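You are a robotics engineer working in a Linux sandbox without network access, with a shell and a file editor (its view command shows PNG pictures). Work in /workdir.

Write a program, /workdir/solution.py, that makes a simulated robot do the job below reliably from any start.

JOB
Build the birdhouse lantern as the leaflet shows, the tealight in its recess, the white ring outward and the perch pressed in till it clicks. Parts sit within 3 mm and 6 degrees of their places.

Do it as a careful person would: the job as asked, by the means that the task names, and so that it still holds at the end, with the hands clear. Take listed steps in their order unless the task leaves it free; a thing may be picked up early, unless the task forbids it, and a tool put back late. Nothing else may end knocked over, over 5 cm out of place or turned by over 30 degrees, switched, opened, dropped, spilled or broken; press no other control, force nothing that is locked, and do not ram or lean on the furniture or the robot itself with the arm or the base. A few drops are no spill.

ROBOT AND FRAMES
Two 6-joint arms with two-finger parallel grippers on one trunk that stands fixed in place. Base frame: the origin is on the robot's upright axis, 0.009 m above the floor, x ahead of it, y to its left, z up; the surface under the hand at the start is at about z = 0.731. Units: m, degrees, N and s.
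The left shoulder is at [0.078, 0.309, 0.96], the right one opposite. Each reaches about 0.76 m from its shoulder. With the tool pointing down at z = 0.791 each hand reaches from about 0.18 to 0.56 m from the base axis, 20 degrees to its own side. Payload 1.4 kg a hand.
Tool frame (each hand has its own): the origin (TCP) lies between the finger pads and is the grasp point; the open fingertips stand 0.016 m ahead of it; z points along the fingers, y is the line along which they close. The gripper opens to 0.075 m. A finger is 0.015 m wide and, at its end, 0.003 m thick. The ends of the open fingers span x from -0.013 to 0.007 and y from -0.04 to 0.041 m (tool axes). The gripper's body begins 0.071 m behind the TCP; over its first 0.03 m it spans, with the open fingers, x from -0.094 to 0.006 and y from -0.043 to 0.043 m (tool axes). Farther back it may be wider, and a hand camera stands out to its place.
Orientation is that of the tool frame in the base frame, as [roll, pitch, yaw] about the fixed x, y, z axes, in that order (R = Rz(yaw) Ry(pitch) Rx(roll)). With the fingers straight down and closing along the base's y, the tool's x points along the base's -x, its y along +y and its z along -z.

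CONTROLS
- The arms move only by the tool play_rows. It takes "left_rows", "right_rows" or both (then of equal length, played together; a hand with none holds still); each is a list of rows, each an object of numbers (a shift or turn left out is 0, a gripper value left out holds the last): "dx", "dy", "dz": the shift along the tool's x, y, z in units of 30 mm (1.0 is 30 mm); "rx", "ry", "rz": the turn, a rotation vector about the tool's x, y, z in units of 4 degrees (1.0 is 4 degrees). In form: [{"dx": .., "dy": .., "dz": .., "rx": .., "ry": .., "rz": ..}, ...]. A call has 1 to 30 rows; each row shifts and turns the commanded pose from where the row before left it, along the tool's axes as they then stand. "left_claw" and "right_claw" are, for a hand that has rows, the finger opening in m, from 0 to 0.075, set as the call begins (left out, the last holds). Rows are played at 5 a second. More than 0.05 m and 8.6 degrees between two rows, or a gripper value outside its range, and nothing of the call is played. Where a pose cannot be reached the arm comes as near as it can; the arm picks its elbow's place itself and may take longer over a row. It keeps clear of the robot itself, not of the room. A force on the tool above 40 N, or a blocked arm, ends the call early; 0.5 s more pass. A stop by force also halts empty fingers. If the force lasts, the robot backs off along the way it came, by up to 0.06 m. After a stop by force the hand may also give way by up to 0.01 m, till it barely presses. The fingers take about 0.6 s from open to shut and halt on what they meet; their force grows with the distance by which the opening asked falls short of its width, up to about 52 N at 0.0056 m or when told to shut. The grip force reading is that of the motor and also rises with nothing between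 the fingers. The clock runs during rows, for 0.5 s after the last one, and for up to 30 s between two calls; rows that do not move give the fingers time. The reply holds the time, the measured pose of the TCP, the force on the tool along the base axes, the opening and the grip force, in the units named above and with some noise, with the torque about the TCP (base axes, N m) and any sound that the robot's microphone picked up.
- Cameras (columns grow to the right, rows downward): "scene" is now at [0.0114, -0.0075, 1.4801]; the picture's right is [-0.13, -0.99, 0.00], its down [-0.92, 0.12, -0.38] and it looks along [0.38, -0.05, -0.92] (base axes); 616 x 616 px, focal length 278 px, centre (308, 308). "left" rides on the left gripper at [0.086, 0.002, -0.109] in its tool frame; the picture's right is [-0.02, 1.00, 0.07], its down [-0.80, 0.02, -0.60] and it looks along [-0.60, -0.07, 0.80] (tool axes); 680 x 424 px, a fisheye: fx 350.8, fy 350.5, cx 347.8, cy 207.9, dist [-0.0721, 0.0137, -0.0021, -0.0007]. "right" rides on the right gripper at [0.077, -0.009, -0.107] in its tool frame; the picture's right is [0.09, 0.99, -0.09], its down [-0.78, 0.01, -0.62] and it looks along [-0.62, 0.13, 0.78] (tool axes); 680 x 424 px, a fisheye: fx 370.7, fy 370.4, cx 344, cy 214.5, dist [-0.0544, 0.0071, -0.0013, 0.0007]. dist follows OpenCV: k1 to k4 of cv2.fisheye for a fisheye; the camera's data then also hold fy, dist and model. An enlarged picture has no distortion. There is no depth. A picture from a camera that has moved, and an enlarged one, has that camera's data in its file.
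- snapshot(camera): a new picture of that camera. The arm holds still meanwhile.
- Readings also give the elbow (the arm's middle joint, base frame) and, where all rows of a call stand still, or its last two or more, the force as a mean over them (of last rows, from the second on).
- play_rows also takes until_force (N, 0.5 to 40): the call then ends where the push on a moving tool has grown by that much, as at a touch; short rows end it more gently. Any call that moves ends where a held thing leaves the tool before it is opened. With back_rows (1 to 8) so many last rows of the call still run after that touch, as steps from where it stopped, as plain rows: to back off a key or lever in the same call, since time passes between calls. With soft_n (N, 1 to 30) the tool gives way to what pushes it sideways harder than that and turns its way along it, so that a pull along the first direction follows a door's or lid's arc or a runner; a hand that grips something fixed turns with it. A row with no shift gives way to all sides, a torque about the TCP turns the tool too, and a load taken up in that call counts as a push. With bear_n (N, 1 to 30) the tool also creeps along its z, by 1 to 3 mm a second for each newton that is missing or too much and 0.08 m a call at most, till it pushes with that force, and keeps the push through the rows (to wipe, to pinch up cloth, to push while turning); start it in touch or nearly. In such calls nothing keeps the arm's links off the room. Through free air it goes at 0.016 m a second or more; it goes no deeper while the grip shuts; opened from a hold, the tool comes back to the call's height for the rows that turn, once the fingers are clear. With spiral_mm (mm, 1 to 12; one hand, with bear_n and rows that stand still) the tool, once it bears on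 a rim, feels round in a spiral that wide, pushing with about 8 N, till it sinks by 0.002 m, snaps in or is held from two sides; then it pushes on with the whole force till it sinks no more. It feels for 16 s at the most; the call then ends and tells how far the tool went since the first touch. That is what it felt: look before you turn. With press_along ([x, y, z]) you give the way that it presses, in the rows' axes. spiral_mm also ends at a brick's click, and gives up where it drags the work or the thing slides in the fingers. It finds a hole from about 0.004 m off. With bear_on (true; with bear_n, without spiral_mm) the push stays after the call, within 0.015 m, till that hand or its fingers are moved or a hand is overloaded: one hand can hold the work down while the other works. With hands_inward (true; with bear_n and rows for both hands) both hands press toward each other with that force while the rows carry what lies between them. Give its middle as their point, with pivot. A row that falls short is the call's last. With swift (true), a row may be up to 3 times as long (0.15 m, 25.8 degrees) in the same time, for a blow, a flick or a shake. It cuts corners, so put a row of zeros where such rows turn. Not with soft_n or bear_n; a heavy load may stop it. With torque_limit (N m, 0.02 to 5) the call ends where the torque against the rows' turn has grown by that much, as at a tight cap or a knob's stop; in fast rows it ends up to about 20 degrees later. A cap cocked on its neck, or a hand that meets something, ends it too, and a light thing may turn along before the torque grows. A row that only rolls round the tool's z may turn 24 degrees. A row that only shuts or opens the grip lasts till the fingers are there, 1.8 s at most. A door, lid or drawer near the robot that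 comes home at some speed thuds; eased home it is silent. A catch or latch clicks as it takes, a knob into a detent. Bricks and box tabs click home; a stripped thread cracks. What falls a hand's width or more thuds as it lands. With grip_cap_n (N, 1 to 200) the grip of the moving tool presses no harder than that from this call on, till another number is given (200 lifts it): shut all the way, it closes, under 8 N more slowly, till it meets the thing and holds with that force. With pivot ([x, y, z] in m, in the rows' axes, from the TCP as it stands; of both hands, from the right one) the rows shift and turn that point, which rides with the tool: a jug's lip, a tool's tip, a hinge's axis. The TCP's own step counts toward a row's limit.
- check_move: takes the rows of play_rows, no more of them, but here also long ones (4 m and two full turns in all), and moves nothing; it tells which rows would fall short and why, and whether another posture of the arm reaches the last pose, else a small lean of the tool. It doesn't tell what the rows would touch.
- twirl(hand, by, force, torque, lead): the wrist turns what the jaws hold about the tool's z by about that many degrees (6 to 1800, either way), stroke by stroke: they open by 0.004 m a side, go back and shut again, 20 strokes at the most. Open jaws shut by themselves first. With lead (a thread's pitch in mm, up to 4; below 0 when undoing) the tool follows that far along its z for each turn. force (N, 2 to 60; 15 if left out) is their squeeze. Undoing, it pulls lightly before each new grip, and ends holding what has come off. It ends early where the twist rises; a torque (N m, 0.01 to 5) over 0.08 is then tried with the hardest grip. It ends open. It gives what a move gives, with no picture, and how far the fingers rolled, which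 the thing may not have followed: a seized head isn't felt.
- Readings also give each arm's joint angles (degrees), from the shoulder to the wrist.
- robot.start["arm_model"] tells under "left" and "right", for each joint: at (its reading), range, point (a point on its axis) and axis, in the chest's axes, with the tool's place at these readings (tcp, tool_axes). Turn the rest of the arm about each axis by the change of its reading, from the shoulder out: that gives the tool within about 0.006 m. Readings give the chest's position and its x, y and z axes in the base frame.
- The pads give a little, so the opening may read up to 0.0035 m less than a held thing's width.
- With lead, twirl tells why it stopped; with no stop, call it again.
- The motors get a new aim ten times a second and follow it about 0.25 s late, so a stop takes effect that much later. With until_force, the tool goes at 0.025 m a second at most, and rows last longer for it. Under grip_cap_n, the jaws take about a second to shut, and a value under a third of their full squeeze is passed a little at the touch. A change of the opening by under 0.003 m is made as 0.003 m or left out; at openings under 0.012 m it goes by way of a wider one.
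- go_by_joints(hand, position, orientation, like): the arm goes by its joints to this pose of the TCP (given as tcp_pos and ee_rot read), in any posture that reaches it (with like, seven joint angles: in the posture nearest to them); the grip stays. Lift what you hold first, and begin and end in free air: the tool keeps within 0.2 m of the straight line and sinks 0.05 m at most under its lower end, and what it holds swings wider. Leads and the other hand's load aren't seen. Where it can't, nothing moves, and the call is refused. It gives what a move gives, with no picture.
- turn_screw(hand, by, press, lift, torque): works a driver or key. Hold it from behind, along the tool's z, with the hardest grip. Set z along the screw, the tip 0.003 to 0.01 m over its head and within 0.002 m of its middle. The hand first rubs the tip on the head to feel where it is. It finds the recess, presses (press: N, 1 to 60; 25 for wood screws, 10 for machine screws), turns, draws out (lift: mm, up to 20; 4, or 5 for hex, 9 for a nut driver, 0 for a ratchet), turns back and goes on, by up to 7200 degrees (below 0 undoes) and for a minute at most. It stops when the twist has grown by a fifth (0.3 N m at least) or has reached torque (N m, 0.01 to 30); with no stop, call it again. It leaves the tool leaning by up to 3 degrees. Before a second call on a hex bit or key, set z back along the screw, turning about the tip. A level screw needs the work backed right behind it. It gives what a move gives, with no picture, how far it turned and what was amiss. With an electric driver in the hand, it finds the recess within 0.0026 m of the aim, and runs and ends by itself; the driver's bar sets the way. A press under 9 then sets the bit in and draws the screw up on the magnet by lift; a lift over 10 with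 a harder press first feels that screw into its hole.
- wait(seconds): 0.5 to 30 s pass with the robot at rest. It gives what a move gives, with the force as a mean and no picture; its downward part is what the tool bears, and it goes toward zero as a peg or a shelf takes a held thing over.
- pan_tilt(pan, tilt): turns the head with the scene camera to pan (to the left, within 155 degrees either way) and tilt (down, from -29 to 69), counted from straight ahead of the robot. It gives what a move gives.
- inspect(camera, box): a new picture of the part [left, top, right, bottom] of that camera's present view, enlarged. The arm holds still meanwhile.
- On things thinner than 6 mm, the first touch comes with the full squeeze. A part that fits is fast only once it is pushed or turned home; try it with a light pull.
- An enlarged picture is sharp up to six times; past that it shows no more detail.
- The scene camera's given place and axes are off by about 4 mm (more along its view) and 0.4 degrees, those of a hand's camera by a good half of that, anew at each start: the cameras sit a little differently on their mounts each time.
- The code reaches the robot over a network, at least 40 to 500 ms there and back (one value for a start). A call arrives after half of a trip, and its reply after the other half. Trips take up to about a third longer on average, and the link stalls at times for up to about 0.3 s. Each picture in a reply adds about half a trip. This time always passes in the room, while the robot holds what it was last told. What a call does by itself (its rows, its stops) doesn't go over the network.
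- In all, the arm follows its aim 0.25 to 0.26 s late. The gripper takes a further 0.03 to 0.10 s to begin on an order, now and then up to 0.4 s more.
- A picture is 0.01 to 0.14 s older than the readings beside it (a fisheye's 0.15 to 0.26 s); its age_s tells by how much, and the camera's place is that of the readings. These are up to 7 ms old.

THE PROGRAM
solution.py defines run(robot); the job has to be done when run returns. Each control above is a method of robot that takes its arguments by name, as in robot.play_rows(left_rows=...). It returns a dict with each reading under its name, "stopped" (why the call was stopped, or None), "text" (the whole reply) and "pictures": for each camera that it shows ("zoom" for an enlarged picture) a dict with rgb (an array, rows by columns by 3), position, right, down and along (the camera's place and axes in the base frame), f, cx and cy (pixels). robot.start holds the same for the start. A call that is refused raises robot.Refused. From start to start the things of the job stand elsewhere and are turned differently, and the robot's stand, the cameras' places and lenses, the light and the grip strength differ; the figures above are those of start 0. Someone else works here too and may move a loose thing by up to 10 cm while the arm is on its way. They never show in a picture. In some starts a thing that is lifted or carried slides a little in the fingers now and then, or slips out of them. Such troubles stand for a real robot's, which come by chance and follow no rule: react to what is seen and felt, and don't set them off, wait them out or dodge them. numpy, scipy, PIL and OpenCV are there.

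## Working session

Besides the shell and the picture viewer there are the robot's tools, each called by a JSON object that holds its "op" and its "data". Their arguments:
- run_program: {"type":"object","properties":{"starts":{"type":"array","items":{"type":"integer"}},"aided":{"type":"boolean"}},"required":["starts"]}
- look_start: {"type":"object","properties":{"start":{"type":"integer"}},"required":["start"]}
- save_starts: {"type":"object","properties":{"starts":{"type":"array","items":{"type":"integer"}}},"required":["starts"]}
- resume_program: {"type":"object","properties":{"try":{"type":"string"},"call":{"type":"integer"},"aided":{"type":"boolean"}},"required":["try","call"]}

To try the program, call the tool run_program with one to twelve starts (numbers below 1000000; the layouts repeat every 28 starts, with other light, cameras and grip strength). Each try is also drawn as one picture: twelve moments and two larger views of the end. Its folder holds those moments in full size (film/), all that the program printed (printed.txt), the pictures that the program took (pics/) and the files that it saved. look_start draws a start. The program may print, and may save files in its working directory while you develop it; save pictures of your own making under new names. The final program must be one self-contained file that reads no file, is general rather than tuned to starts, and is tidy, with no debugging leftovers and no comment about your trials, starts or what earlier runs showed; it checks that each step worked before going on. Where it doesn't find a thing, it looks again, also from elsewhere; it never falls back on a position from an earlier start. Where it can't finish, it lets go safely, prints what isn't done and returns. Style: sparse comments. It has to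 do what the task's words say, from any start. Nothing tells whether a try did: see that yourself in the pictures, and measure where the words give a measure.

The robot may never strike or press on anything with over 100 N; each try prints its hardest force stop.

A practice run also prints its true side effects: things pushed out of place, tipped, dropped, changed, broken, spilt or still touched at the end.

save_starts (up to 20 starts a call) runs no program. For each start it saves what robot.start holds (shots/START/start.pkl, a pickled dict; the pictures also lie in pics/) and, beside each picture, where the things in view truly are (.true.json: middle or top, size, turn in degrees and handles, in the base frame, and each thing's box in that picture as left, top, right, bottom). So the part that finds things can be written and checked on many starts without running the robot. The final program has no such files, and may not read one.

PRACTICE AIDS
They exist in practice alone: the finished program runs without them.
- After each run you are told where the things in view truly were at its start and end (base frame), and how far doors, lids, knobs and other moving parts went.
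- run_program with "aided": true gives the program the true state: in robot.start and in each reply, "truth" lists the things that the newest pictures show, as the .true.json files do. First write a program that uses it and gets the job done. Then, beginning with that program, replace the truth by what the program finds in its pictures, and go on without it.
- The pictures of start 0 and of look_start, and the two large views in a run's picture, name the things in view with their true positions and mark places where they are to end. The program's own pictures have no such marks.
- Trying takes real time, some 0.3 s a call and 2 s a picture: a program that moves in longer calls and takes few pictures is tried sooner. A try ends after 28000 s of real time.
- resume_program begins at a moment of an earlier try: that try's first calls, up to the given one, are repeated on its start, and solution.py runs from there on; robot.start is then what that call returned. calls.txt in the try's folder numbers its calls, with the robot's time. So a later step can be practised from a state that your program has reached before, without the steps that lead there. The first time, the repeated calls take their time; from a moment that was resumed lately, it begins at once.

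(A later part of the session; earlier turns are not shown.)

```bash
cd /workdir && cat src/f_find.py src/g_site.py
```

```text
# ---------------------------------------------------------------- finding things on the bench

# the colour by which a thing is spotted, and the width of that patch (m)
PATCHES = {"floor": ("brown", 0.12), "roof": ("red", 0.12), "bird": ("blue", 0.022), "perch": ("red", 0.015),
           "tealight": ("white", 0.034), "gable wall": ("green", 0.06), "entrance wall": ("yellow", 0.06),
           "low wall": ("teal", 0.06)}
FLAT = [(90, 0, 0), (-90, 0, 0)]
RESTS = {"floor": [(0, 0, 0)], "post rack": [(0, 0, 0)], "roof": [(0, 0, 0), *FLAT], "bird": [(0, 0, 0), *FLAT], "perch": [(0, 0, 0)],
         "tealight": [(0, 0, 0)], "post": [(0, 0, 0), *FLAT, (0, 90, 0), (0, -90, 0)], "low wall": FLAT[:1],
         "gable wall": FLAT[:1], "entrance wall": FLAT}
HALF_TURN = np.diag([-1.0, -1, 1, 1])
FINE = (2, 1.2, 0.7, 0.4)
FOUND = 0.48


def overhead(views, f=700):
    """Joins pictures of the scene camera into one that looks straight down."""
    right = unit(views[0].T[:3, 0] * (1, 1, 0))
    R, size = np.column_stack([right, np.cross(-Z, right), -Z]), (int(1.8 * f), int(1.25 * f))
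    centre, rgb = (size[0] / 2, size[1] + 0.12 * f), np.zeros((*size[::-1], 3), np.uint8)

    def lens(focal, middle):
        return np.array([[focal, 0, middle[0]], [0, focal, middle[1]], [0, 0, 1]])

    for view in views:
        H = lens(f, centre) @ R.T @ view.T[:3, :3] @ np.linalg.inv(lens(view.f[0], view.centre))
        cv2.warpPerspective(view.rgb, H, size, rgb, borderMode=cv2.BORDER_TRANSPARENT)
    return View(rgb, pose(views[0].origin, R), f, centre)


def likeness(tracks):
    """How well fitted tracks agree with their pictures in edges and in colour, from 0 to 1."""
    tracks = [t for t in tracks if len(t.edges)]
    total = sum(t.extent for t in tracks)
    return sum(t.support * (0.4 + 0.6 * t.paint()) * t.extent for t in tracks) / (total + 0.005)


def best_first(scored):
    return sorted(scored, key=lambda entry: -entry[0])


def surest(scored, name):
    if not scored or best_first(scored)[0][0] < FOUND:
        raise Trouble(f"the {name} is not in sight")
    return best_first(scored)[0][1:]


def on_face(leaflet, across=range(-200, 201, 20), up=range(20, 301, 20)):
    return leaflet.place(grid(across, up, [0]) @ LEAFLET_FACE / 1000)


def colours_at(view, points):
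    return sample(view.rgb, view.project(points)[None])[0]


def print_marks(view, leaflet):
    """How much a leaflet's face looks like paper with a bold title, from 0 to 1."""
    paper = np.median(colours_at(view, on_face(leaflet)), 0) + 1
    rim = np.mean(norm(colours_at(view, on_face(leaflet, up=(14, 150, 286))) / paper - 1) < 0.25)
    title = colours_at(view, on_face(leaflet, range(-200, 0, 2), (298, 303, 308))).reshape(5, -1, 3)
    ink = np.median((title.max(-1) < 0.72 * paper.max()).mean(1))
    return min(ink / 0.25, (1 - ink) / 0.2, 1) * min(rim / 0.7, 1) * (paper.min() > 0.68 * paper.max())


def find_leaflets(view, level, shown):
    """The leaflets, which stand side by side. They hide neither each other nor the things that are shown."""
    found, leaflets = [], []
    for u, v, swing in grid(np.linspace(0.06, 0.94, 9), np.linspace(0.3, 0.55, 4), (-45, -15, 15, 45)):
        foot = view.on_level(view.size * (u, v), level)
        part = Part("leaflet", upright(foot, np.arctan2(foot[1], foot[0]) + (swing - 90) * DEG))
        found.append((search(view, [part], part, part.doubt([40, 40, 20, 0, 0, 7]), (), 60), part))
    found = [(search(view, [p], p, p.doubt([12, 12, 20, 0, 0, 3]), (), 130) * print_marks(view, p), p)
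             for _, p in best_first(found)[:60]]
    for score, part in best_first(found):
        part.rescale((view.origin[2] - level) / (view.origin[2] - part.origin[2]), view.origin)
        apart = all(abs(p.local(part.origin)[0]) > 0.44 for p in leaflets) and norm(part.origin[:2]) > 0.5
        marks = np.concatenate([(p.middle + 4 * p.corners) / 5 for p in shown] + [on_face(p) for p in leaflets])
        plain = view.sees(part.middle) and not part.hides(marks, view.origin).any()
        if score > 0.26 and apart and plain:
            leaflets.append(part)
    return leaflets


def resting(kind, scale):
    """The poses in which a part can lie on the bench, the usual one first."""
    R = turn(np.array(RESTS[kind]) * DEG)
    ends = SHAPES[kind].edges[:, 0] + np.array([1, -1])[:, None, None] * SHAPES[kind].edges[:, 1]
    return pose(-(ends.reshape(-1, 3) @ R[:, 2].T).min(0)[:, None] * Z * scale, R)


def face_ring(wall, views, blockers):
    """Turns the entrance wall round if the pictures show its white ring on the other face. Tells whether it did."""
    votes = 0.0
    for view in views:
        facing = -unit(wall.local(view.origin) - Z * 0.072)[1]
        band, paint = (wall.place(np.c_[ring(size, (0, 72)), np.full(24, 2.6 * np.sign(facing))] @ SIDEWAYS / 1000)
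                       for size in (35, 52))
        shown = view.sees(band) & view.sees(paint) & ~np.any([b.hides(band, view.origin) for b in blockers], 0)
        band, paint = (sample(view.rgb, view.project(points)[None]) for points in (band, paint))
        shown &= paint_map(paint, "yellow")[0] > 0.5
        pale = band[0].min(1) / (band[0].max(1) + 1.0) - paint[0].min(1) / (paint[0].max(1) + 1.0)
        votes += (np.where(pale > 0.2, 1, -1) * shown).sum() * facing * (abs(facing) * view.density(wall.middle) > 300)
    if votes < -0.5:
        wall.seat = wall.seat @ HALF_TURN
    return votes < -0.5


def face_grooves(post, views, blockers):
    """Turns a post by quarters till the notches in its top are where the pictures show them. Tells whether it did."""
    turns, scores = [post.at(post.T @ upright(0 * Z, k * np.pi / 2)) for k in range(4)], np.array([0.8, 0, 0, 0])
    for (k, option), view in itertools.product(enumerate(turns), views):
        track = Track(view, option, [option, *(b for b in blockers if b is not post)])
        if len(track.edges) and track.density > 3000:
            track.search(0.0004)
            track.misses()
            notch = (abs(track.edges[:, 0, :2]).min(1) < 0.003) & (track.edges[:, 0, 2] > 0.0799)
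            scores[k] += (track.hits[notch] - 0.6).sum()
    post.put(turns[scores.argmax()].T)
    return scores.argmax() > 0


class Clutter:
    """The brightly painted pieces of other kits that a survey shows, taken as low lumps."""

    def __init__(self, survey):
        view, self.top = survey.map.shrunk(0.25), survey.level + 0.034
        painted = paint_map(view.rgb, "red") + paint_map(view.rgb, "teal") > 0.9
        points = view.on_level(np.argwhere(painted)[:, ::-1], survey.level + 0.015)
        for blocker, offset in itertools.product(survey.blockers, np.c_[ring(0.02, sides=5), np.full(5, -0.014)]):
            points = points[~blocker.hides(points + offset, view.origin) & (blocker.distance(points) > 0.015)]
        self.tree = KDTree(points[:, :2])

    def distance(self, points):
        found = points[..., 2] - self.top
        low = found < 0.03
        found[low] = np.maximum(found[low], self.tree.query(points[low, :2], distance_upper_bound=0.07)[0] - 0.004)
        return found


class Survey:
    """Pictures of the bench from the scene camera, in which things are found."""

    def __init__(self, wide, tiles, level, blockers):
        self.wide, self.tiles, self.level, self.blockers = wide, tiles, level, list(blockers)
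        self.map = overhead([wide, *tiles])

    def refine(self, part, sigmas, others=(), spreads=FINE):
        tracks = [Track(tile, part, [part, *others, *self.blockers]) for tile in self.tiles]
        fit(tracks, {part: part.doubt(sigmas, None if part.parent else pose(part.middle))}, spreads)
        return likeness(tracks)

    def seeds(self, part, near):
        """Shifts that would put the part on each patch of its colour, and their spread (mm)."""
        if part.kind in PATCHES:
            (colour, width), chart = PATCHES[part.kind], chart_of(self.map, 0.5)
            uv = 2 * chart.patches(colour, width * chart.view.f[0] / (self.map.origin[2] - self.level))
            mark, spread = part.place(part.shape.edges[part.shape.colours == colour, 0].mean(0)), 6 + 150 * width
            count = 120 if colour == "white" else 14
        else:
            uv = grid(*(np.arange(60, n, 120) for n in self.map.size))
            mark, spread, count = part.middle, 25, len(uv)
        spots = self.map.on_level(uv, mark[2])
        good = np.min([norm((spots - arm_base(hand))[:, :2]) for hand in HANDS], 0) < 0.8
        if near is not None:
            good &= norm((spots - near)[:, :2]) < 0.22
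        for blocker in self.blockers:
            good &= ~blocker.hides(spots + Z * 0.015, self.map.origin)
        return spots[good][:count] - mark, spread

    def find(self, kind, scale, rests=(np.eye(4),), near=None, rise=0):
        """Matches for a thing of that kind in one of these resting poses, each with its likeness, the best first."""
        found, distinct = [], []
        for rest, yaw in itertools.product(rests, range(0, SYMMETRY.get(kind, 360), 30)):
            model = Part(kind, upright(Z * self.level, yaw * DEG) @ rest, scale)
            shifts, spread = self.seeds(model, near)
            for shift in shifts:
                part = model.at(shifted(model.T, shift))
                doubt = part.doubt([spread, spread, rise, 0, 0, 7], pose(part.middle))
                found.append((search(self.map, [part], part, doubt, [part], 70), part))
        for _, part in best_first(found):
            if len(distinct) < 8 and all(norm(part.corners - p.corners).max() > 0.006 for p in distinct):
                distinct.append(part)
        return best_first((self.refine(part, [3, 3, rise, 0, 0, 4]) * self.openness(part), part) for part in distinct)

    def openness(self, part):
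        """A factor that is below 1 for a match that would be mostly hidden."""
        shown = sum(Track(tile, part, [part, *self.blockers]).extent for tile in self.tiles)
        return min(1.5 * shown / max(Track(self.map, part, [part]).extent, 0.08), 1)

    def follow(self, group):
        """Looks for a thing and what rides on it where it was, then up to a hand's length away."""
        root, home, blockers = group[0], group[0].seat, [*group, *self.blockers]
        for spread, swing in ((3, 2), (40, 10)):
            search(self.map, group, root, root.doubt([spread, spread, 0, 0, 0, swing], pose(root.middle)), blockers, 90)
            tracks = [Track(tile, part, blockers) for tile in self.tiles for part in group]
            fit(tracks, {root: root.doubt([3, 3, 0, 0, 0, 3], pose(root.middle))}, FINE)
            if likeness(tracks) > FOUND:
                return True
            root.seat = home
        return False

    def best_of(self, options, sigmas, others=()):
        return best_first((self.refine(part, sigmas, others), part) for part in options)[0]

    def post_rack(self, scale):
        """The rack and its posts, each turned as its grooves show."""
        found = []
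        for (_, match), yaw in itertools.product(self.find("post rack", scale), (0, np.pi)):
            rack = match.at(match.T @ upright(0 * Z, yaw))
            posts = [Part("post", spot(x, y, 16, 0, scale), scale, rack) for x, y in RACK_SOCKETS]
            found.append((np.mean([self.refine(post, [1, 1, 0, 0, 0, 4], [rack, *posts]) for post in posts]), rack, posts))
        rack, posts = surest(found, "post rack")
        for post in posts:
            others = [rack, *(p for p in posts if p is not post)]
            turns = [post.at(post.T @ upright(0 * Z, k * np.pi / 2)) for k in range(4)]
            post.put(self.best_of(turns, [0.3, 0.3, 0.5, 0, 0, 2], others)[1].T)
        return [rack, *posts]

    def wall_rack(self, scale):
        """The rack and its walls, the entrance wall turned as its white ring shows."""
        found = []
        for (_, gable), (x, y) in itertools.product(self.find("gable wall", scale, [pose(Z * 0.005)])[:2], RACK_SLOTS):
            rack = Part("wall rack", gable.T @ inverse(spot(x, y, 5, 0, scale)), scale)
            order = (("gable wall", x, y), ("entrance wall", -x, y), ("low wall", x, -y), ("low wall", -x, -y))
            parts = [rack] + [Part(kind, spot(a, b, 5, 0, scale), scale, rack) for kind, a, b in order]
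            found.append((search(self.map, parts, rack, rack.doubt([8, 8, 0, 0, 0, 4], gable.T), parts, 130), parts))
        for _, parts in best_first(found)[:1]:
            self.refine(parts[0], [3, 3, 0, 0, 0, 2], parts)
            for wall in parts[1:]:
                search(self.map, [wall], wall, wall.doubt([4, 0.3, 0, 3, 0, 0.5]), parts)
            found = [(np.mean([self.refine(wall, [2, 0.4, 0, 2, 0, 0.7], parts) for wall in parts[1:]]), parts)]
        (parts,) = surest(found, "wall rack")
        face_ring(parts[2], self.tiles, parts)
        return parts

    def kit(self):
        """All of the kit, the floor first, and the leaflets. A loose part that isn't found counts as lost."""
        eye, (floor,) = self.map.origin, surest(self.find("floor", 1.0, rise=35), "floor")
        floor.rescale((eye[2] - self.level) / (eye[2] - floor.origin[2]), eye)
        parts = [floor, *self.wall_rack(floor.scale)]
        leaflets = find_leaflets(self.wide, self.level, parts)
        self.blockers += parts + leaflets
        parts += self.post_rack(floor.scale)
        self.blockers += parts[-5:]
        for kind in ("roof", "bird", "perch", "tealight"):
            matches = self.find(kind, floor.scale, resting(kind, floor.scale)[:1])
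            score, part = matches[0] if matches else (0, Part(kind, np.eye(4), floor.scale))
            part.lost = score < FOUND
            parts.append(part)
            self.blockers.append(part)
        return parts, leaflets


# ---------------------------------------------------------------- keeping track of the bench

WALLS = ("low wall", "gable wall", "entrance wall")
FACINGS = {"post": face_grooves, "entrance wall": face_ring}
SEEN = 0.42


def leeway(part, factor=1.0):
    """How far a part may have strayed since it was last seen, as a covariance."""
    if isinstance(part.parent, Arm):
        return part.doubt([3, 0.4, 3, 0.9, 3.6, 0.9] if factor > 1 else [0.05] * 6, part.parent.T)
    if part.parent is None:
        return part.doubt(np.array([1, 1, 0, 0, 0, 0.08 / norm(part.shape.high - part.shape.low)]) * factor, pose(part.middle))
    sigmas = {"post": (0.3, 0.3, 0.05, 0.25, 0.25, 2), "tealight": (0.5, 0.5, 0.1, 0.1, 0.1, 0),
              "bird": (0.3, 0.3, 0.2, 1, 1, 2), "perch": (0.3, 0.2, 0.2, 2, 1, 1), "roof": (1, 1, 0.4, 0.3, 0.7, 0.7)}
    return part.doubt(np.array(sigmas.get(part.kind, (0.8, 0.3, 0.1, 0.7, 0.1, 0.4))) * factor)


class Site:
    """The robot and what it knows of the bench."""

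    def __init__(self, robot):
        self.robot, self.head = robot, View.of(robot.start["pictures"]["scene"])
        self.errors = Errors(self.head.origin)
        self.arms = tuple(Arm(hand, robot, self.errors) for hand in HANDS)
        self.arms[0].other, self.arms[1].other = self.arms[::-1]
        self.level, self.scale = 0.74, 1.0
        self.parts, self.plate, self.leaflets, self.clutter = [], Part("plate", np.eye(4)), [], []
        self.first_places = {}

    @property
    def things(self):
        return [*self.parts, *self.leaflets, self.plate]

    def all_of(self, kind):
        return [part for part in self.parts if part.kind == kind]

    def riders(self, body):
        return [part for part in self.parts if body in part.chain]

    def on_bench(self, points):
        """Whether the points lie over the stretch of the bench that the kit was spread on."""
        corners = np.concatenate([part.corners for part in self.first_places.values()])
        return Delaunay((corners[:, None, :2] + ring(0.03, sides=4)).reshape(-1, 2)).find_simplex(points[..., :2]) >= 0

    def rescale(self, factor):
        eye = self.head.origin
        for part in (*self.parts, *self.leaflets, *self.first_places.values()):
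            if isinstance(part.parent, Arm):
                part.put(shifted(part.T, (part.origin - part.parent.lens.origin) * (factor - 1)))
                part.scale *= factor
            else:
                part.rescale(factor, eye)
        self.level, self.scale = eye[2] + (self.level - eye[2]) * factor, self.scale * factor

    def enlarge(self, arm, box):
        """An enlarged picture from the arm's camera, or with no arm from the scene camera."""
        picture = self.robot.inspect(camera=arm.hand if arm else "scene", box=[int(v) for v in box])["pictures"]["zoom"]
        return arm.mounted(picture) if arm else View.of(picture)

    def picture(self, arm, points, focus=()):
        """An enlarged picture of the points, as far as they are near those of the focus."""
        lens = arm.lens if arm else self.head
        uv = np.clip(lens.project(points), 0, lens.size)
        if len(focus):
            inner = lens.project(focus)
            uv = np.clip(uv, inner.min(0) - 90, inner.max(0) + 90)
        half = np.clip(np.ptp(uv, axis=0).max() / 2 + (36 if arm else 7), lens.size[0] / 12, lens.size[1] / 2)
        middle = np.clip((uv.min(0) + uv.max(0)) / 2, half, lens.size - half)
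        return self.enlarge(arm, np.r_[middle - half, middle + half])

    def calibrate(self, arm):
        """Finds how the hand's camera truly sits, from its view of the fingers."""
        tracks = []
        for opening in (0.02, WIDE_OPEN):
            arm.grip(opening)
            view = self.picture(arm, apply(arm.T, grid([0], (-0.05, 0.05), (-0.01, 0.02))))
            view = View(np.uint8(np.sqrt(view.rgb * 255.0)), view.seat, view.f, view.centre, None, view.parent)
            tracks += [Track(view, part, [part]) for part in hand_parts(arm.opening, arm)[:2]]
        fit(tracks, {arm.mount: arm.mount.doubt([2, 2, 3, 0.25, 0.25, 0.25], arm.lens.T)}, (2, 2, 1.5, 1, 0.6, 0.3, 0.2))

    def tracks(self, view, parts):
        blockers = [*self.things, *self.arms]
        return [t for part in parts if len((t := Track(view, part, blockers)).edges)]

    def look(self, parts, arms, scene=True, unsure=(), touching=False):
        """Fits the parts and the arms' poses to new pictures. Gives each part's likeness, if it is in sight.

        The parts in unsure are searched for some millimetres around; the others show where the cameras are.
        The poses of arms that are touching something hold only till they are next reckoned.
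        """
        views = []
        for arm in [None] * scene + list(arms):
            tracks = self.tracks(arm.lens if arm else self.head, parts)
            if sum(t.extent for t in tracks) > (0.02 if arm else 0.07):
                points = [t.part.place(t.edges[:, 0]) for t in tracks]
                focus = [p for t, own in zip(tracks, points) if t.part in unsure for p in own]
                views.append(self.picture(arm, np.concatenate(points), focus))
        return self.study(views, parts, unsure, touching)

    def reckon(self):
        for arm in self.arms:
            arm.reckon()

    def study(self, views, parts, unsure, touching=False):
        for part in parts:
            if part.home is not None:
                part.seat = nudged(part.home, gap(part.home, part.seat) / 2)
        before = self.errors.expect(self.arms)
        play = block_diag(*(arm.backlash() * (touching and arm.squeezing) for arm in self.arms))
        doubts = {self.arms: before + play} | {part: leeway(part, 3 if part in unsure else 1) for part in parts}
        focus = pose(np.mean([part.middle for part in parts], 0))
        doubts |= {view: view.doubt([0.2, 0.2, 2, 0.3, 0.3, 0], focus) for view in views if not view.parent}
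        homes = {body: body.seat for body in (*self.arms, *parts, *views)}
        views = [view for view in views if self.register(view, parts, unsure, doubts, homes)]
        for part in unsure:
            self.seek(part, views, doubts[part])
            homes[part] = part.seat
        tracks = [t for view in views for t in self.tracks(view, parts)]
        after = fit(tracks, doubts, (1.2, 0.7, 0.4, 0.3), homes)[:12, :12]
        likenesses = {part: max(likeness([t]) for t in own) for part in parts
                      if (own := [t for t in tracks if t.part is part and t.extent > 0.02])}
        if not touching:
            self.errors.learn(self.arms, before, after)
            self.rescale(self.errors.take_scale())
            self.reckon()
        for part in parts:
            if part.kind in FACINGS and part.home is None and FACINGS[part.kind](part, views, [*self.things, *self.arms]):
                raise Trouble(f"the {part.kind} faces another way")
        return likenesses

    def register(self, view, parts, unsure, doubts, homes):
        """Lines a picture up with the parts that stand still in it. Tells whether it can be used."""
        arm = view.chain[-1] if view.parent else None
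        outside = [p for p in parts if arm not in p.chain and (arm or not isinstance(p.parent, Arm))]
        anchors = [p for p in outside if p not in unsure] or outside
        if not anchors:
            return True
        body = arm or anchors[0].chain[-1]
        doubt = body.doubt([2, 2, 0, 0, 0, 1], pose(anchors[0].middle))
        if arm:
            k = 6 * self.arms.index(arm)
            doubt = doubt + doubts[self.arms][k:k + 6, k:k + 6]
        for factor in (1, 4):
            search(view, anchors, body, doubt * factor, [*self.things, *self.arms])
            tracks = self.tracks(view, anchors)
            fit(tracks, {body: doubt * factor}, (2, 1.2, 0.7), homes)
            if likeness(tracks) > SEEN:
                return True
            body.seat = homes[body]
        return False

    def seek(self, part, views, doubt):
        """Searches each picture for the part and keeps the pose that suits them all best."""
        starts, trials = [(1, 0, part.seat), (12, 0.1, part.seat)], []
        if isinstance(part.parent, Arm):
            starts += [(12, 0.18, pose(Z * 0.008, turn(Y * swivel * DEG)) @ shifted(part.seat, -Z * 0.008))
                       for swivel in (40, -40, 80, -80)]
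        for (factor, handicap, home), view in [(starts[0], None), *itertools.product(starts, views)]:
            if factor > 1 and best_first(trials)[0][0] > 0.66:
                break
            part.seat = home
            if view:
                search(view, [part], part, doubt * factor, [*self.things, *self.arms], 100 if factor == 1 else 70)
            tracks = [t for v in views for t in self.tracks(v, [part])]
            fit(tracks, {part: doubt * factor}, (1.5, 0.9, 0.5), {part: home})
            trials.append((likeness(tracks) - handicap, part.seat))
            if all(track.support > 0.87 for track in tracks):
                break
        part.seat = best_first(trials)[0][1]

    def survey(self):
        """New pictures of the whole bench."""
        wide = View.of(self.robot.snapshot(camera="scene")["pictures"]["scene"])
        corners = wide.centre + grid((-0.6, -0.21, 0.18), (-0.4, -0.01)) * wide.f
        tiles = [self.enlarge(None, np.r_[corner, corner + 0.42 * wide.f]) for corner in corners]
        return Survey(wide, tiles, self.level, [*self.leaflets, self.plate, *self.arms])

    def refind(self):
        """Checks where everything is and searches the bench for what has gone from its place."""
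        survey = self.survey()
        for root in [part for part in self.parts if not part.parent and not part.lost]:
            group = sorted(self.riders(root), key=lambda part: len(part.chain))
            if survey.follow(group):
                survey.blockers += group
            else:
                root.lose()
        for part in [part for part in self.parts if part.lost]:
            matches = survey.find(part.kind, part.scale, resting(part.kind, part.scale), part.origin)
            if part.source:
                matches.append((survey.refine(part.source, [2, 1, 0.5, 2, 1, 2]), part.source))
            for score, match in best_first(matches)[:1]:
                print('   refound', part.kind, score, match.origin, lean_of(match.T) / DEG)
                if score > FOUND:
                    part.parent, part.seat, part.lost = match.parent, match.seat, False
```

```bash
cd /workdir && cat src/h_plan.py
```

```text
# ---------------------------------------------------------------- grasps

def around(a, b, step):
    return [a * np.cos(t) + b * np.sin(t) for t in np.arange(0, 360, step) * DEG]


def mirrored(*holds):
    return [(side * x, *rest) for x, *rest in holds for side in ((1, -1) if x else (1,))]


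# closing axes, and for each point of contact: x, z, width, how far the fingertips pass it (mm), and a cost
GABLE_FACES = ((Y, -Y), mirrored((0, 106, 4, 10, 0), (0, 12, 4, 10, 0.5), (16, 98, 4, 9, 0.3), (31, 91, 4, 9, 0.8),
                                 (32, 60, 4, 9, 0.5), (32, 20, 4, 9, 0.7)))
HOLDS = {
    "tealight": [(around(X, Y, 15), [(0, 13, 38, 5, 0), (0, 15.5, 38, 5, 0.1), (0, 18, 38, 5, 0.3)])],
    "post": [(around(X, Y, 90), [(0, 70, 20, 10, 0), (0, 56, 20, 6, 0.2), (0, 38, 20, 6, 0.5), (0, 12, 20, 6, 0.5)])],
    "low wall": [((Y, -Y), mirrored((0, 70, 4, 9, 0), (0, 11, 4, 10, 0.5), (14, 72, 4, 8, 0.3), (25, 72, 4, 8, 0.8),
                                    (26, 40, 4, 8, 0.5), (25, 12, 4, 8, 0.7))),
                 ((X, -X), mirrored((25.6, 52, 21, 1, 1)))],
    "gable wall": [GABLE_FACES, ((X, -X), mirrored((29.5, 72, 29, 1, 1)))],
    "entrance wall": [GABLE_FACES, ((X, -X), mirrored((28.6, 72, 31, 1, 1)))],
    "perch": [((Y, -Y), [(-32, 0, 15, 5, 0)])],
    "roof": [((X, -X), [(0, 69, 16, 8, 0)])],
    "bird": [((Y, -Y), [(3, 29, 13, 8, 0), (11, 40, 13, 7, 0.5), (-19, 29, 13, 7, 0.8)]),
             (unit([(0.35, 0, 1), (-0.35, 0, -1)]), [(-14, 26, 16, 4.5, 1)])],
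}
SPARE, STANDOFF, HOVER, SHOWN, LIFT, MOST_RAISE = 0.016, 0.045, 0.022, 0.1, 0.025, 0.0032
# how deep each part goes into its place (mm), and how far it may slide home by itself (m)
DEPTHS = {"tealight": 5.5, "post": 11, "perch": 7, "roof": 14, "bird": 11} | dict.fromkeys(WALLS, 80)
SLIDES = {"tealight": (0, 0.003)} | dict.fromkeys(WALLS, (0, 0.01, 0.02, 0.03))


class Grasps:
    """The ways to hold a part: tool poses in its frame, with their points of contact, widths and costs.

    The last one is the present grasp of a part that is held. Those like the flops, which failed, are shunned.
    """

    def __init__(self, part, flops=()):
        turns, points = zip(*((np.column_stack([np.cross(y, z), y, z]), point) for axes, points in HOLDS[part.kind]
                              for y in axes for z in [np.eye(3)[abs(y).argmin()]] for point in points))
        turns = (np.array(turns)[:, None] @ turn(np.arange(0, 360, 10)[:, None] * DEG * Y)).reshape(-1, 3, 3)
        x, z, widths, reach, costs = np.repeat(points, 36, 0).T
        contacts, widths = np.c_[x, 0 * x, z] * part.scale / 1000, widths * part.scale / 1000
        T = pose(contacts + turns[..., 2] * (reach[:, None] / 1000 - FINGERTIP) + turns[..., 0] * 0.002, turns)
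        middles, radii = hand_balls(widths + SPARE)
        k = np.flatnonzero((part.at(np.eye(4)).distance(apply(T, middles)) - radii).min(1) > 0.003)
        k = np.r_[k, k[-1]]
        self.T, self.contacts, self.widths, self.costs = T[k], contacts[k], widths[k], costs[k]
        if isinstance(part.parent, Arm):
            self.T[-1], self.widths[-1] = inverse(part.seat), part.parent.opening + 0.001
            self.contacts[-1] = apply(self.T[-1], Z * 0.008)
        self.openings, self.shunned = self.widths + SPARE, np.zeros(len(k))
        for flop in flops:
            self.shunned += 1.5 * np.exp(-norm(gap(self.T, flop) / np.repeat([0.012, 25 * DEG], 3)) ** 2)

    def clashes(self, first, second):
        """The cost of two hands on the part at once, for each pair of these grasps."""
        i, j = np.meshgrid(first, second, indexing="ij")
        across = inverse(self.T[first])[:, None] @ self.T[second]
        cost = np.where((across[..., 2, 2] < 0.3) & (norm(self.contacts[i] - self.contacts[j]) > 0.018), 0.0, np.inf)
        for T, own, other in ((across, i, j), (inverse(across), j, i)):
            k = np.isfinite(cost)
            middles, radii = hand_balls(self.openings[other[k]])
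            points, half = apply(T[k], middles), self.openings[own[k], None, None] * Y / 2
            gaps = [part.distance(points - side * half, 0.06) for part, side in zip(hand_parts(0), (1, -1, 0))]
            cost[k] += shortfall((np.min(gaps, 0) - radii).min(1), 0.004, 0.016)
        return cost

    def chains(self, first, last, changes, limit):
        """Promising sequences of grasps with their costs, given the costs of starting and of ending with each."""
        if not changes:
            return [((first + last).min(), [(first + last).argmin()])]
        if first.min() + last.min() >= limit:
            return []
        a, b = (cheapest(costs, 60 // changes ** 2) for costs in (first, last + self.costs))
        if changes == 1:
            stages, cost = (a, b), first[a, None] + self.clashes(a, b)
        else:
            m = np.arange(0, len(self.T) - 1, 2)
            stages, between = (a, m, b), (self.costs + self.shunned)[m]
            cost = (first[a, None] + self.clashes(a, m) + between)[..., None] + self.clashes(m, b)
        cost = cost + (last + self.costs)[b]
        order = np.argsort(cost, axis=None)[np.arange(1, 30) ** 2 // 3 % cost.size]
        return [(cost.flat[k], [stage[i] for stage, i in zip(stages, np.unravel_index(k, cost.shape))]) for k in order]


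def cheapest(costs, count):
    return np.argsort(costs)[:min(np.isfinite(costs).sum(), count)]


def backed(T, distance):
    """The tool drawn back from T along its fingers and upward."""
    return shifted(T, unit(Z - 1.5 * T[..., :3, 2]) * distance)


def shortfall(value, least, enough):
    """A cost that rises from 0 to 1 as the value falls from enough to least, and is endless below that."""
    return np.where(value < least, np.inf, np.clip((enough - value) / (enough - least), 0, 1) ** 2)


def posture_cost(hand, T):
    room = joint_room(hand, T)
    return 1.5 * shortfall(room, 3 * DEG, 20 * DEG) + 3 * shortfall(room, 3 * DEG, 10 * DEG)


def way_out(seat):
    return -seat.T[:3, 0] if seat.kind == "perch" else Z


def drawn_out(seat, distance):
    """The pose of a part that is this far short of its seat."""
    return shifted(seat.T, way_out(seat) * distance)


def depth_of(part):
    return DEPTHS[part.kind] * part.scale / 1000


def entry_of(seat):
    """The point where a part passes into its place."""
    return drawn_out(seat, depth_of(seat) + 0.005)[:3, 3]


def tool_for(part, seat, distance):
    """The pose of the tool that holds the part this far short of its seat."""
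    return drawn_out(seat, distance) @ inverse(part.seat)


def skewed(T, centre, angle):
    return pose(centre, turn(Z * angle)) @ shifted(T, -centre)


def swept(hand, T, shift):
    """The tool T with its fingertips shifted over the bench, turned as far as the arm swings."""
    tip = apply(T, Z * FINGERTIP)
    a, b = (unit((point - arm_base(hand)) * (1, 1, 0)) for point in (tip, tip + shift))
    return shifted(skewed(T, tip, np.cross(a, b)), shift)


def attitudes(heading, dip, roll):
    return Rotation.from_euler("ZYZ", np.c_[heading, 90 + dip, roll], degrees=True).as_matrix()


# ---------------------------------------------------------------- plans and routes

HANDOVER_COST, RELAY_COST, DRAG_COST = 3.5, 2.5, 2.5
RELAYED = ("tealight", "perch", "roof")
RACK_LEASH = 0.038
PRESS_POINTS = {"tealight": np.c_[ring(22, sides=8), np.full(8, 18.6)],
                "post rack": grid(range(-90, 91, 45), (-42, 0, 42), [16]),
                "wall rack": grid(range(-96, 97, 48), (-45, 0, 45), [19])}


@dataclasses.dataclass
class Plan:
    """How a part gets to a seat: the arm that picks it up, the grasps in turn, and where it changes hands."""

    cost: float
    part: Part
    grasps: Grasps = None
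    arm: Arm = None
    holds: tuple = ()
    meetings: tuple = ()
    skew: float = 0.0
    seat: Part = None
    slide: float = 0.0


class Planner:
    def __init__(self, site):
        self.site, self.flops = site, []

    def gaps(self, arm, T, opening, things):
        """The free space around each ball of the arm with its tool at T, and the balls' radii."""
        (middles, radii), (limbs, girths) = hand_balls(opening), limb_balls(arm.hand, T)
        points, radii = np.concatenate([apply(T, middles), limbs[:, 3:]], 1), np.r_[radii, girths[3:]]
        return self.distance(points, things) - radii, radii

    def distance(self, points, things):
        found = points[..., 2] - self.site.level
        for thing in (*things, *self.site.clutter):
            found = np.minimum(found, thing.distance(points))
        return found

    def cost(self, arm, stations, opening, things):
        """The cost of each way of taking the tool through the stations: endless if out of reach or blocked."""
        cost = np.max([posture_cost(arm.hand, T) for T in stations], 0)
        crowding, opening = np.zeros(len(cost)), np.broadcast_to(opening, len(cost))
        for T in stations:
            k = np.flatnonzero(np.isfinite(cost + crowding))
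            if len(k):
                gaps, radii = self.gaps(arm, T[k], opening[k], things)
                crowding[k] = np.maximum(crowding[k], 0.7 * shortfall(gaps[:, radii < 0.005].min(1), 0.0003, 0.004)
                                         + 2.5 * shortfall(gaps[:, radii > 0.005].min(1), 0.004, 0.03))
        return cost + crowding

    def floored(self, T):
        """The tool at T, raised a little if its fingertips would meet the bench."""
        height = apply(T, FINGERTIPS)[..., 2].min(-1) - self.site.level
        return shifted(T, np.clip(0.0014 - height, 0, MOST_RAISE)[..., None] * Z)

    def approach(self, T):
        """The stations of a tool that picks something up at T, or sets it down there."""
        return [self.floored(T), backed(T, 0.02), backed(T, STANDOFF), shifted(T, Z * LIFT)]

    def picks(self, arm, part, grasps):
        """For each grasp, the cost of picking the part up with it, and the skew that brings it into reach."""
        costs, skews = np.full(len(grasps.T), np.inf), np.zeros(len(grasps.T))
        if isinstance(part.parent, Arm):
            costs[-1] = 0 if part.parent is arm else np.inf
            return costs, skews
        most, rate = {"tealight": (0, 0), "bird": (20, 0.6), "post": (15, 0.3)}.get(part.kind, (30, 0.25))
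        for skew in sorted(range(-most, most + 1, 5), key=abs):
            extra = abs(skew) * rate
            k = np.flatnonzero((costs > extra) & (extra < costs.min() + 4))
            T = skewed(part.T @ grasps.T[k], apply(part.T, grasps.contacts[k]), skew * DEG)
            cost = extra + self.cost(arm, self.approach(T), grasps.openings[k] + abs(skew) * 0.001, self.site.things)
            better = cost < costs[k]
            costs[k[better]], skews[k[better]] = cost[better], skew * DEG
        return costs + grasps.costs + grasps.shunned, skews

    def places(self, arm, seats, grasps, things):
        """For each grasp, the cost of putting the part in the best of the seats, that seat, and how far it slides."""
        ways, perch = list(itertools.product(seats, SLIDES.get(seats[0].kind, (0,)))), seats[0].kind == "perch"
        costs = np.full((len(ways), len(grasps.T)), np.inf)
        for cost, (seat, slide) in zip(costs, ways):
            k = np.flatnonzero(costs.min(0) > 60 * slide + 0.3)
            T, above = (drawn_out(seat, d) @ grasps.T[k] for d in (slide, depth_of(seat) + HOVER))
            sight = unit(apply(T, arm.lens.seat[:3, 3]) - seat.origin)
            stations = [T, above, backed(T, 0.035)] + [shifted(above, Z * SHOWN)] * perch
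            cost[k] = (self.cost(arm, stations, grasps.openings[k] - 0.004, things) + 60 * slide + 0.6 * (1 + T[:, 2, 2])
                       + (1.5 * (sight @ way_out(seat) < 0.3) if perch else shortfall(norm(sight[:, :2]), -0.1, 0.35)))
        if perch and np.isfinite(costs.min()):
            way, k = np.unravel_index(costs.argmin(), costs.shape)
            costs += self.backing(arm.other, seats[0], [*things, arm.at(ways[way][0].T @ grasps.T[k])])[0]
        return costs.min(0) + grasps.shunned, [ways[k] for k in costs.argmin(0)]

    def touches(self, arm, points, way, things):
        """Poses that set the shut fingertips on one of the points to push that way, with their costs."""
        R = attitudes(*grid(range(0, 360, 10), range(5, 81, 10), range(0, 360, 20)).T)
        R = R[R[:, :, 2] @ way > 0.1]
        tips = apply(pose(R=R), FINGERTIPS)
        T = pose(points[:, None] - tips[np.arange(len(R)), (tips @ way).argmax(1)], R).reshape(-1, 4, 4)
        T = np.random.default_rng(0).permutation(T[np.isfinite(posture_cost(arm.hand, T))])[:1200]
        stations = [shifted(T, -way * d) for d in (0.004, HOVER)]
        return self.cost(arm, stations, 0, things) + 0.7 * (1 - T[:, :3, 2] @ way), T

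    def backing(self, arm, seat, things):
        """The cost and the pose of setting the shut fingers against the house right behind the perch."""
        costs, T = self.touches(arm, seat.place([(0.088, 0, 0)]), way_out(seat), things)
        return (costs.min(), T[costs.argmin()]) if len(T) else (np.inf, None)

    def handover(self, giver, grasps, first, second):
        """The cost of handing the part from one grasp to the other, and the giving tool's pose for it."""
        taker, across = giver.other, inverse(grasps.T[first]) @ grasps.T[second]
        T = meeting_poses(giver.hand)
        cost = posture_cost(giver.hand, T) + posture_cost(taker.hand, T @ across)
        cost[apply(T @ across, -WRIST_TO_TCP)[:, 1] * SIDE[taker.hand] < 0.07] = np.inf
        T = T[cheapest(cost, 12)]
        things = [thing for thing in self.site.things if not isinstance(thing.parent, Arm)]
        cost = sum(self.cost(arm, [tool, tool @ pose(-Z * STANDOFF)], grasps.openings[k], things)
                   for arm, tool, k in ((giver, T, first), (taker, T @ across, second)))
        return (cost.min(), T[cost.argmin()]) if len(T) else (np.inf, None)

    def relay(self, part, grasps, picks, places):
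        """The plan to set the part down where it can best be taken anew, with the cost of its whole way."""
        things, rest = [t for t in self.site.things if t is not part], resting(part.kind, part.scale)[0]
        x, y, yaw = grid(np.arange(0.26, 0.57, 0.05), np.arange(-0.4, 0.41, 0.05), np.arange(0, 360, 30) * DEG).T
        spots = pose(np.c_[x, y, 0 * x + self.site.level], turn(yaw[:, None] * Z)) @ rest
        points = apply(spots, part.shape.points[::3] * part.scale)
        free = np.min([thing.distance(points).min(1) for thing in things + self.site.clutter], 0) > 0.012
        spots = spots[free & self.site.on_bench(points).all(1)]
        middles, radii = hand_balls(grasps.openings)
        heights = (apply(rest @ grasps.T, middles)[..., 2] - radii).min(1)

        def visits(ways, drop=0.0):
            """For each spot, the cheapest of these grasps there: its cost, its arm and its number."""
            blocked, above = np.where(heights + drop < -MOST_RAISE, np.inf, 0), shifted(spots, Z * drop)
            options = [(costs[k], arm, k) for arm, costs in ways.items() for k in cheapest(costs + blocked, 5)]
            table = np.array([np.full(len(spots), np.inf)] + [
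                cost + self.cost(arm, self.approach(above @ grasps.T[k])[::2], grasps.openings[k], things)
                for cost, arm, k in options])
            return table.min(0), [([None] + options)[i] for i in table.argmin(0)]

        down, choices = visits({arm: costs for arm, (costs, _) in picks.items()}, 0.006 * isinstance(part.parent, Arm))
        total = RELAY_COST + down + visits({arm: costs + grasps.costs for arm, (costs, _) in places.items()})[0]
        if not np.isfinite(total).any():
            return Plan(np.inf, part)
        _, arm, k = choices[total.argmin()]
        return Plan(total.min(), part, grasps, arm, [k], (), picks[arm][1][k], part.at(spots[total.argmin()]))

    def plan(self, part, grasps, picks, places):
        """The cheapest way to the seat: straight there, by way of the bench, or changing hands once or twice."""
        best = Plan(np.inf, part)
        for changes, arm in itertools.product(range(1 if part.kind in RELAYED else 3), self.site.arms):
            (first, skews), (last, ways) = picks[arm], places[arm.other if changes == 1 else arm]
            for cost, holds in grasps.chains(first + HANDOVER_COST * changes, last, changes, best.cost):
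                if cost >= best.cost - 0.2:
                    break
                pairs = zip((arm, arm.other), holds, holds[1:])
                meetings = [self.handover(giver, grasps, a, b) for giver, a, b in pairs]
                cost += sum(extra for extra, _ in meetings)
                if cost < best.cost:
                    best = Plan(cost, part, grasps, arm, holds, [T for _, T in meetings], skews[holds[0]], *ways[holds[-1]])
        least = sum(min(costs.min() for costs, _ in ways.values()) for ways in (picks, places))
        if part.kind in RELAYED and best.cost > least + RELAY_COST:
            best = min(best, self.relay(part, grasps, picks, places), key=lambda plan: plan.cost)
        return best

    def plans(self, parts, seat_groups):
        """A table of plans for taking each of these like parts to each group of seats."""
        grasps, arms = Grasps(parts[0], self.flops), self.site.arms
        things = [thing for thing in self.site.things if [thing] != parts]
        picks = [{arm: self.picks(arm, part, grasps) for arm in arms} for part in parts]
        places = [{arm: self.places(arm, seats, grasps, things) for arm in arms} for seats in seat_groups]
        return [[self.plan(part, grasps, pick, place) for place in places] for part, pick in zip(parts, picks)]

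    def shifts(self, root):
        """The shifts by which a thing can slide over the bench. A rack stays near its first place."""
        ways = np.array(around(X, Y, 15))
        if root.kind.endswith("rack"):
            shifts = (self.site.first_places[root].origin - root.origin) * (1, 1, 0) + RACK_LEASH * ways
        else:
            shifts = np.concatenate([length * ways for length in np.arange(0.03, 0.19, 0.03)])
        points = root.place(root.shape.points)[:, None] + shifts * np.linspace(0, 1, 8)[:, None, None, None]
        others = [thing for thing in self.site.things if root not in thing.chain] + self.site.clutter
        gaps = np.min([thing.distance(points) for thing in others], (0, 2))
        return shifts[(gaps.min(0) >= np.minimum(gaps[0], 0.004)) & self.site.on_bench(root.middle + shifts)]

    def drag(self, root, shift):
        """The cost of sliding a thing by a fingertip on its top, with the arm and its first pose."""
        height = root.place(root.shape.points)[:, 2].max() - root.middle[2]
        points = root.place(PRESS_POINTS[root.kind] / 1000) if root.kind in PRESS_POINTS else root.middle + [Z * height]
        if root.kind == "tealight":
            points = points[(points - root.middle) @ unit(shift) < 0.002]
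        options, home = [], root.seat
        for arm in self.site.arms:
            costs, T = self.touches(arm, points, -Z, self.site.things)
            k = cheapest(costs, 200)
            costs, T = costs[k], T[k]
            for share in (0.3, 0.6, 1):
                root.seat = shifted(home, share * shift)
                costs += self.cost(arm, [shifted(swept(arm.hand, T, share * shift), Z * 0.004)], 0, self.site.things) / 4
            root.seat = home
            options += zip(costs, [arm] * len(T), T)
        return min(options, key=lambda option: option[0], default=(np.inf, None, None))

    def route(self, arm, T):
        """Commanded poses that take the tool to T clear of everything."""
        start, goal = (joints_of(arm.hand, read)[0] for read in (arm.aim, arm.setting(T)))
        swing, lift = np.eye(6)[:2] * DEG

        def freed(q):
            """The posture itself, and others with the hand higher, nearer, drawn back or swung out."""
            tool = tool_at(arm.hand, q)
            inward = unit((arm_base(arm.hand) - tool[:3, 3]) * (1, 1, 0))
            poses = shifted(tool, np.array([Z * 0.05, Z * 0.11, Z * 0.06 + inward * 0.08, Z * 0.14 + inward * 0.14,
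                                            -0.08 * tool[:3, 2]]))
            return [q, *joints_of(arm.hand, poses[joint_room(arm.hand, poses) > 0])[0], q - 15 * lift, q - 35 * lift,
                    q + (25 * SIDE[arm.hand] - 0.3 * q[0] / DEG) * swing]

        ways = [np.array([start, a, b, goal]) for a, b in itertools.product(freed(start), freed(goal))]
        ways += [np.array([start, a, (a + b) / 2 - 30 * lift, b, goal]) for _, a, b, _ in ways]
        ways.sort(key=lambda way: norm(np.diff(way, axis=0) * (1, 1, 1, 0.5, 0.5, 0.2)).sum())
        trials = []
        for way in ways:
            path = joint_path(arm.hand, way)
            trials.append((self.safety(arm, path, T), path))
            if trials[-1][0] > 0:
                break
        safety, path = best_first(trials)[0]
        if safety < -0.02:
            raise Trouble(f"no clear way for the {arm.hand} hand")
        return path[1:]

    def safety(self, arm, path, end):
        """By how much the path keeps more than the wanted distance, which is less near its ends."""
        dense = np.concatenate([nudged(path[:-1], gap(path[:-1], path[1:]) * t)[:, None] for t in (0, 0.5)], 1)
        dense = np.concatenate([dense.reshape(-1, 4, 4), path[-1:]])
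        T = nudged(dense, np.linspace(gap(path[0], arm.T), gap(path[-1], end), len(dense)))
        things = [thing for thing in self.site.things if thing is not arm.load] + [arm.other]
        gaps = self.gaps(arm, T, arm.opening, things)[0].min(1)
        if arm.load:
            points = apply(T @ arm.load.seat, arm.load.shape.points * arm.load.scale)
            gaps = np.minimum(gaps, self.distance(points, things).min(1))
        travelled = np.r_[0, np.cumsum(norm(gap(T[:-1], T[1:]) * np.repeat([1, 0.06], 3)))]
        first, last = np.minimum(gaps, 0.7 * gaps)[[0, -1]]
        wanted = np.minimum(first + 0.15 * travelled, last + 0.15 * (travelled[-1] - travelled))
        wanted = np.minimum(wanted - 0.003, 0.03)
        return (gaps - wanted).min() - 0.02 * (gaps < np.minimum(wanted, 0.003)).any()

    def lookout(self, arm, focus, stations):
        """A pose out of the other arm's way from which the arm's camera sees the focus."""
        side, eye = SIDE[arm.hand], self.site.head.origin
        swing, out, up, veer, roll = grid(np.arange(0, 81, 16) * DEG * side, (0.17, 0.24, 0.32), (-0.04, 0.02, 0.09),
                                          (-0.5, 0, 0.5), np.arange(0, 360, 30) * DEG).T
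        points = arm_base(arm.hand) + np.c_[out * np.cos(swing), out * np.sin(swing), up]
        z = unit(focus - points)
        y = unit(np.cross(Z, z))
        R = np.stack([np.cross(y, z), y, z], -1) @ turn(roll[:, None] * Z) @ turn(veer[:, None] * X + 0.35 * Y)
        T = np.concatenate([[arm.T], pose(points, R)])
        cost = posture_cost(arm.hand, T) + 2 * norm(T[:, :3, 3] - focus) + np.r_[-0.4, abs(veer)]
        sight = unit(apply(inverse(T), focus) - arm.lens.seat[:3, 3])
        cost += 5 * ((sight[:, 0] < -0.5) | (sight[:, 0] > -0.12) | (sight[:, 2] < 0.75))
        T, cost = T[np.isfinite(cost)], cost[np.isfinite(cost)]
        lenses = apply(T, arm.lens.seat[:3, 3])
        cost += np.any([part.hides(focus + 0 * lenses, lenses) for part in self.site.parts], 0)
        middles, radii = hand_balls(WIDE_OPEN)
        few, (limbs, girths) = (radii > 0.005) | (np.arange(len(radii)) % 5 == 0), limb_balls(arm.hand, T)
        points, radii = np.concatenate([apply(T, middles[few]), limbs[:, 4:]], 1), np.r_[radii[few], girths[4:]]
        others = np.concatenate([apply(stations, middles[few]), limb_balls(arm.other.hand, stations)[0][:, 7:]], 1)
        cost += 4 * shortfall((KDTree(others.reshape(-1, 3)).query(points)[0] - radii).min(1), 0.06, 0.16)
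        cost += 3 * shortfall((self.distance(points, self.site.things) - radii).min(1), 0.02, 0.045)
        for ray in unit(np.r_[stations[:, :3, 3], [focus]] - eye):
            cost += 0.6 * shortfall((norm(np.cross(points - eye, ray)) - radii).min(1) + 0.05, 0, 0.12)
        if not np.isfinite(cost.min()):
            raise Trouble(f"no free place for the {arm.hand} hand")
        return T[cost.argmin()]


@functools.cache
def meeting_poses(hand):
    """Tool poses at which this hand can offer a part to the other."""
    side = SIDE[hand]
    options = grid((0.32, 0.4), [0], (0.96, 1.03), np.arange(20, 140, 20) * -side, range(-20, 61, 20), range(0, 360, 30))
    T = pose(options[:, :3], attitudes(*options[:, 3:].T))
    return T[(posture_cost(hand, T) < 0.5) & (apply(T, -WRIST_TO_TCP)[:, 1] * side > 0.07)]


def joint_path(hand, postures):
    """Tool poses along straight lines between the postures, no farther apart than a row may be."""
    path = [tool_at(hand, postures[:1])]
    for a, b in zip(postures, postures[1:]):
        poses = tool_at(hand, np.linspace(a, b, 13))
        steps = gap(poses[:-1], poses[1:]) * 12
        count = int(np.ceil(max(norm(steps[:, :3]).max() / 0.04, norm(steps[:, 3:]).max() / (7.5 * DEG)) - 1e-6))
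        if count:
            path.append(tool_at(hand, np.linspace(a, b, count + 1)[1:]))
    return np.concatenate(path + [tool_at(hand, postures[-1:])])
```

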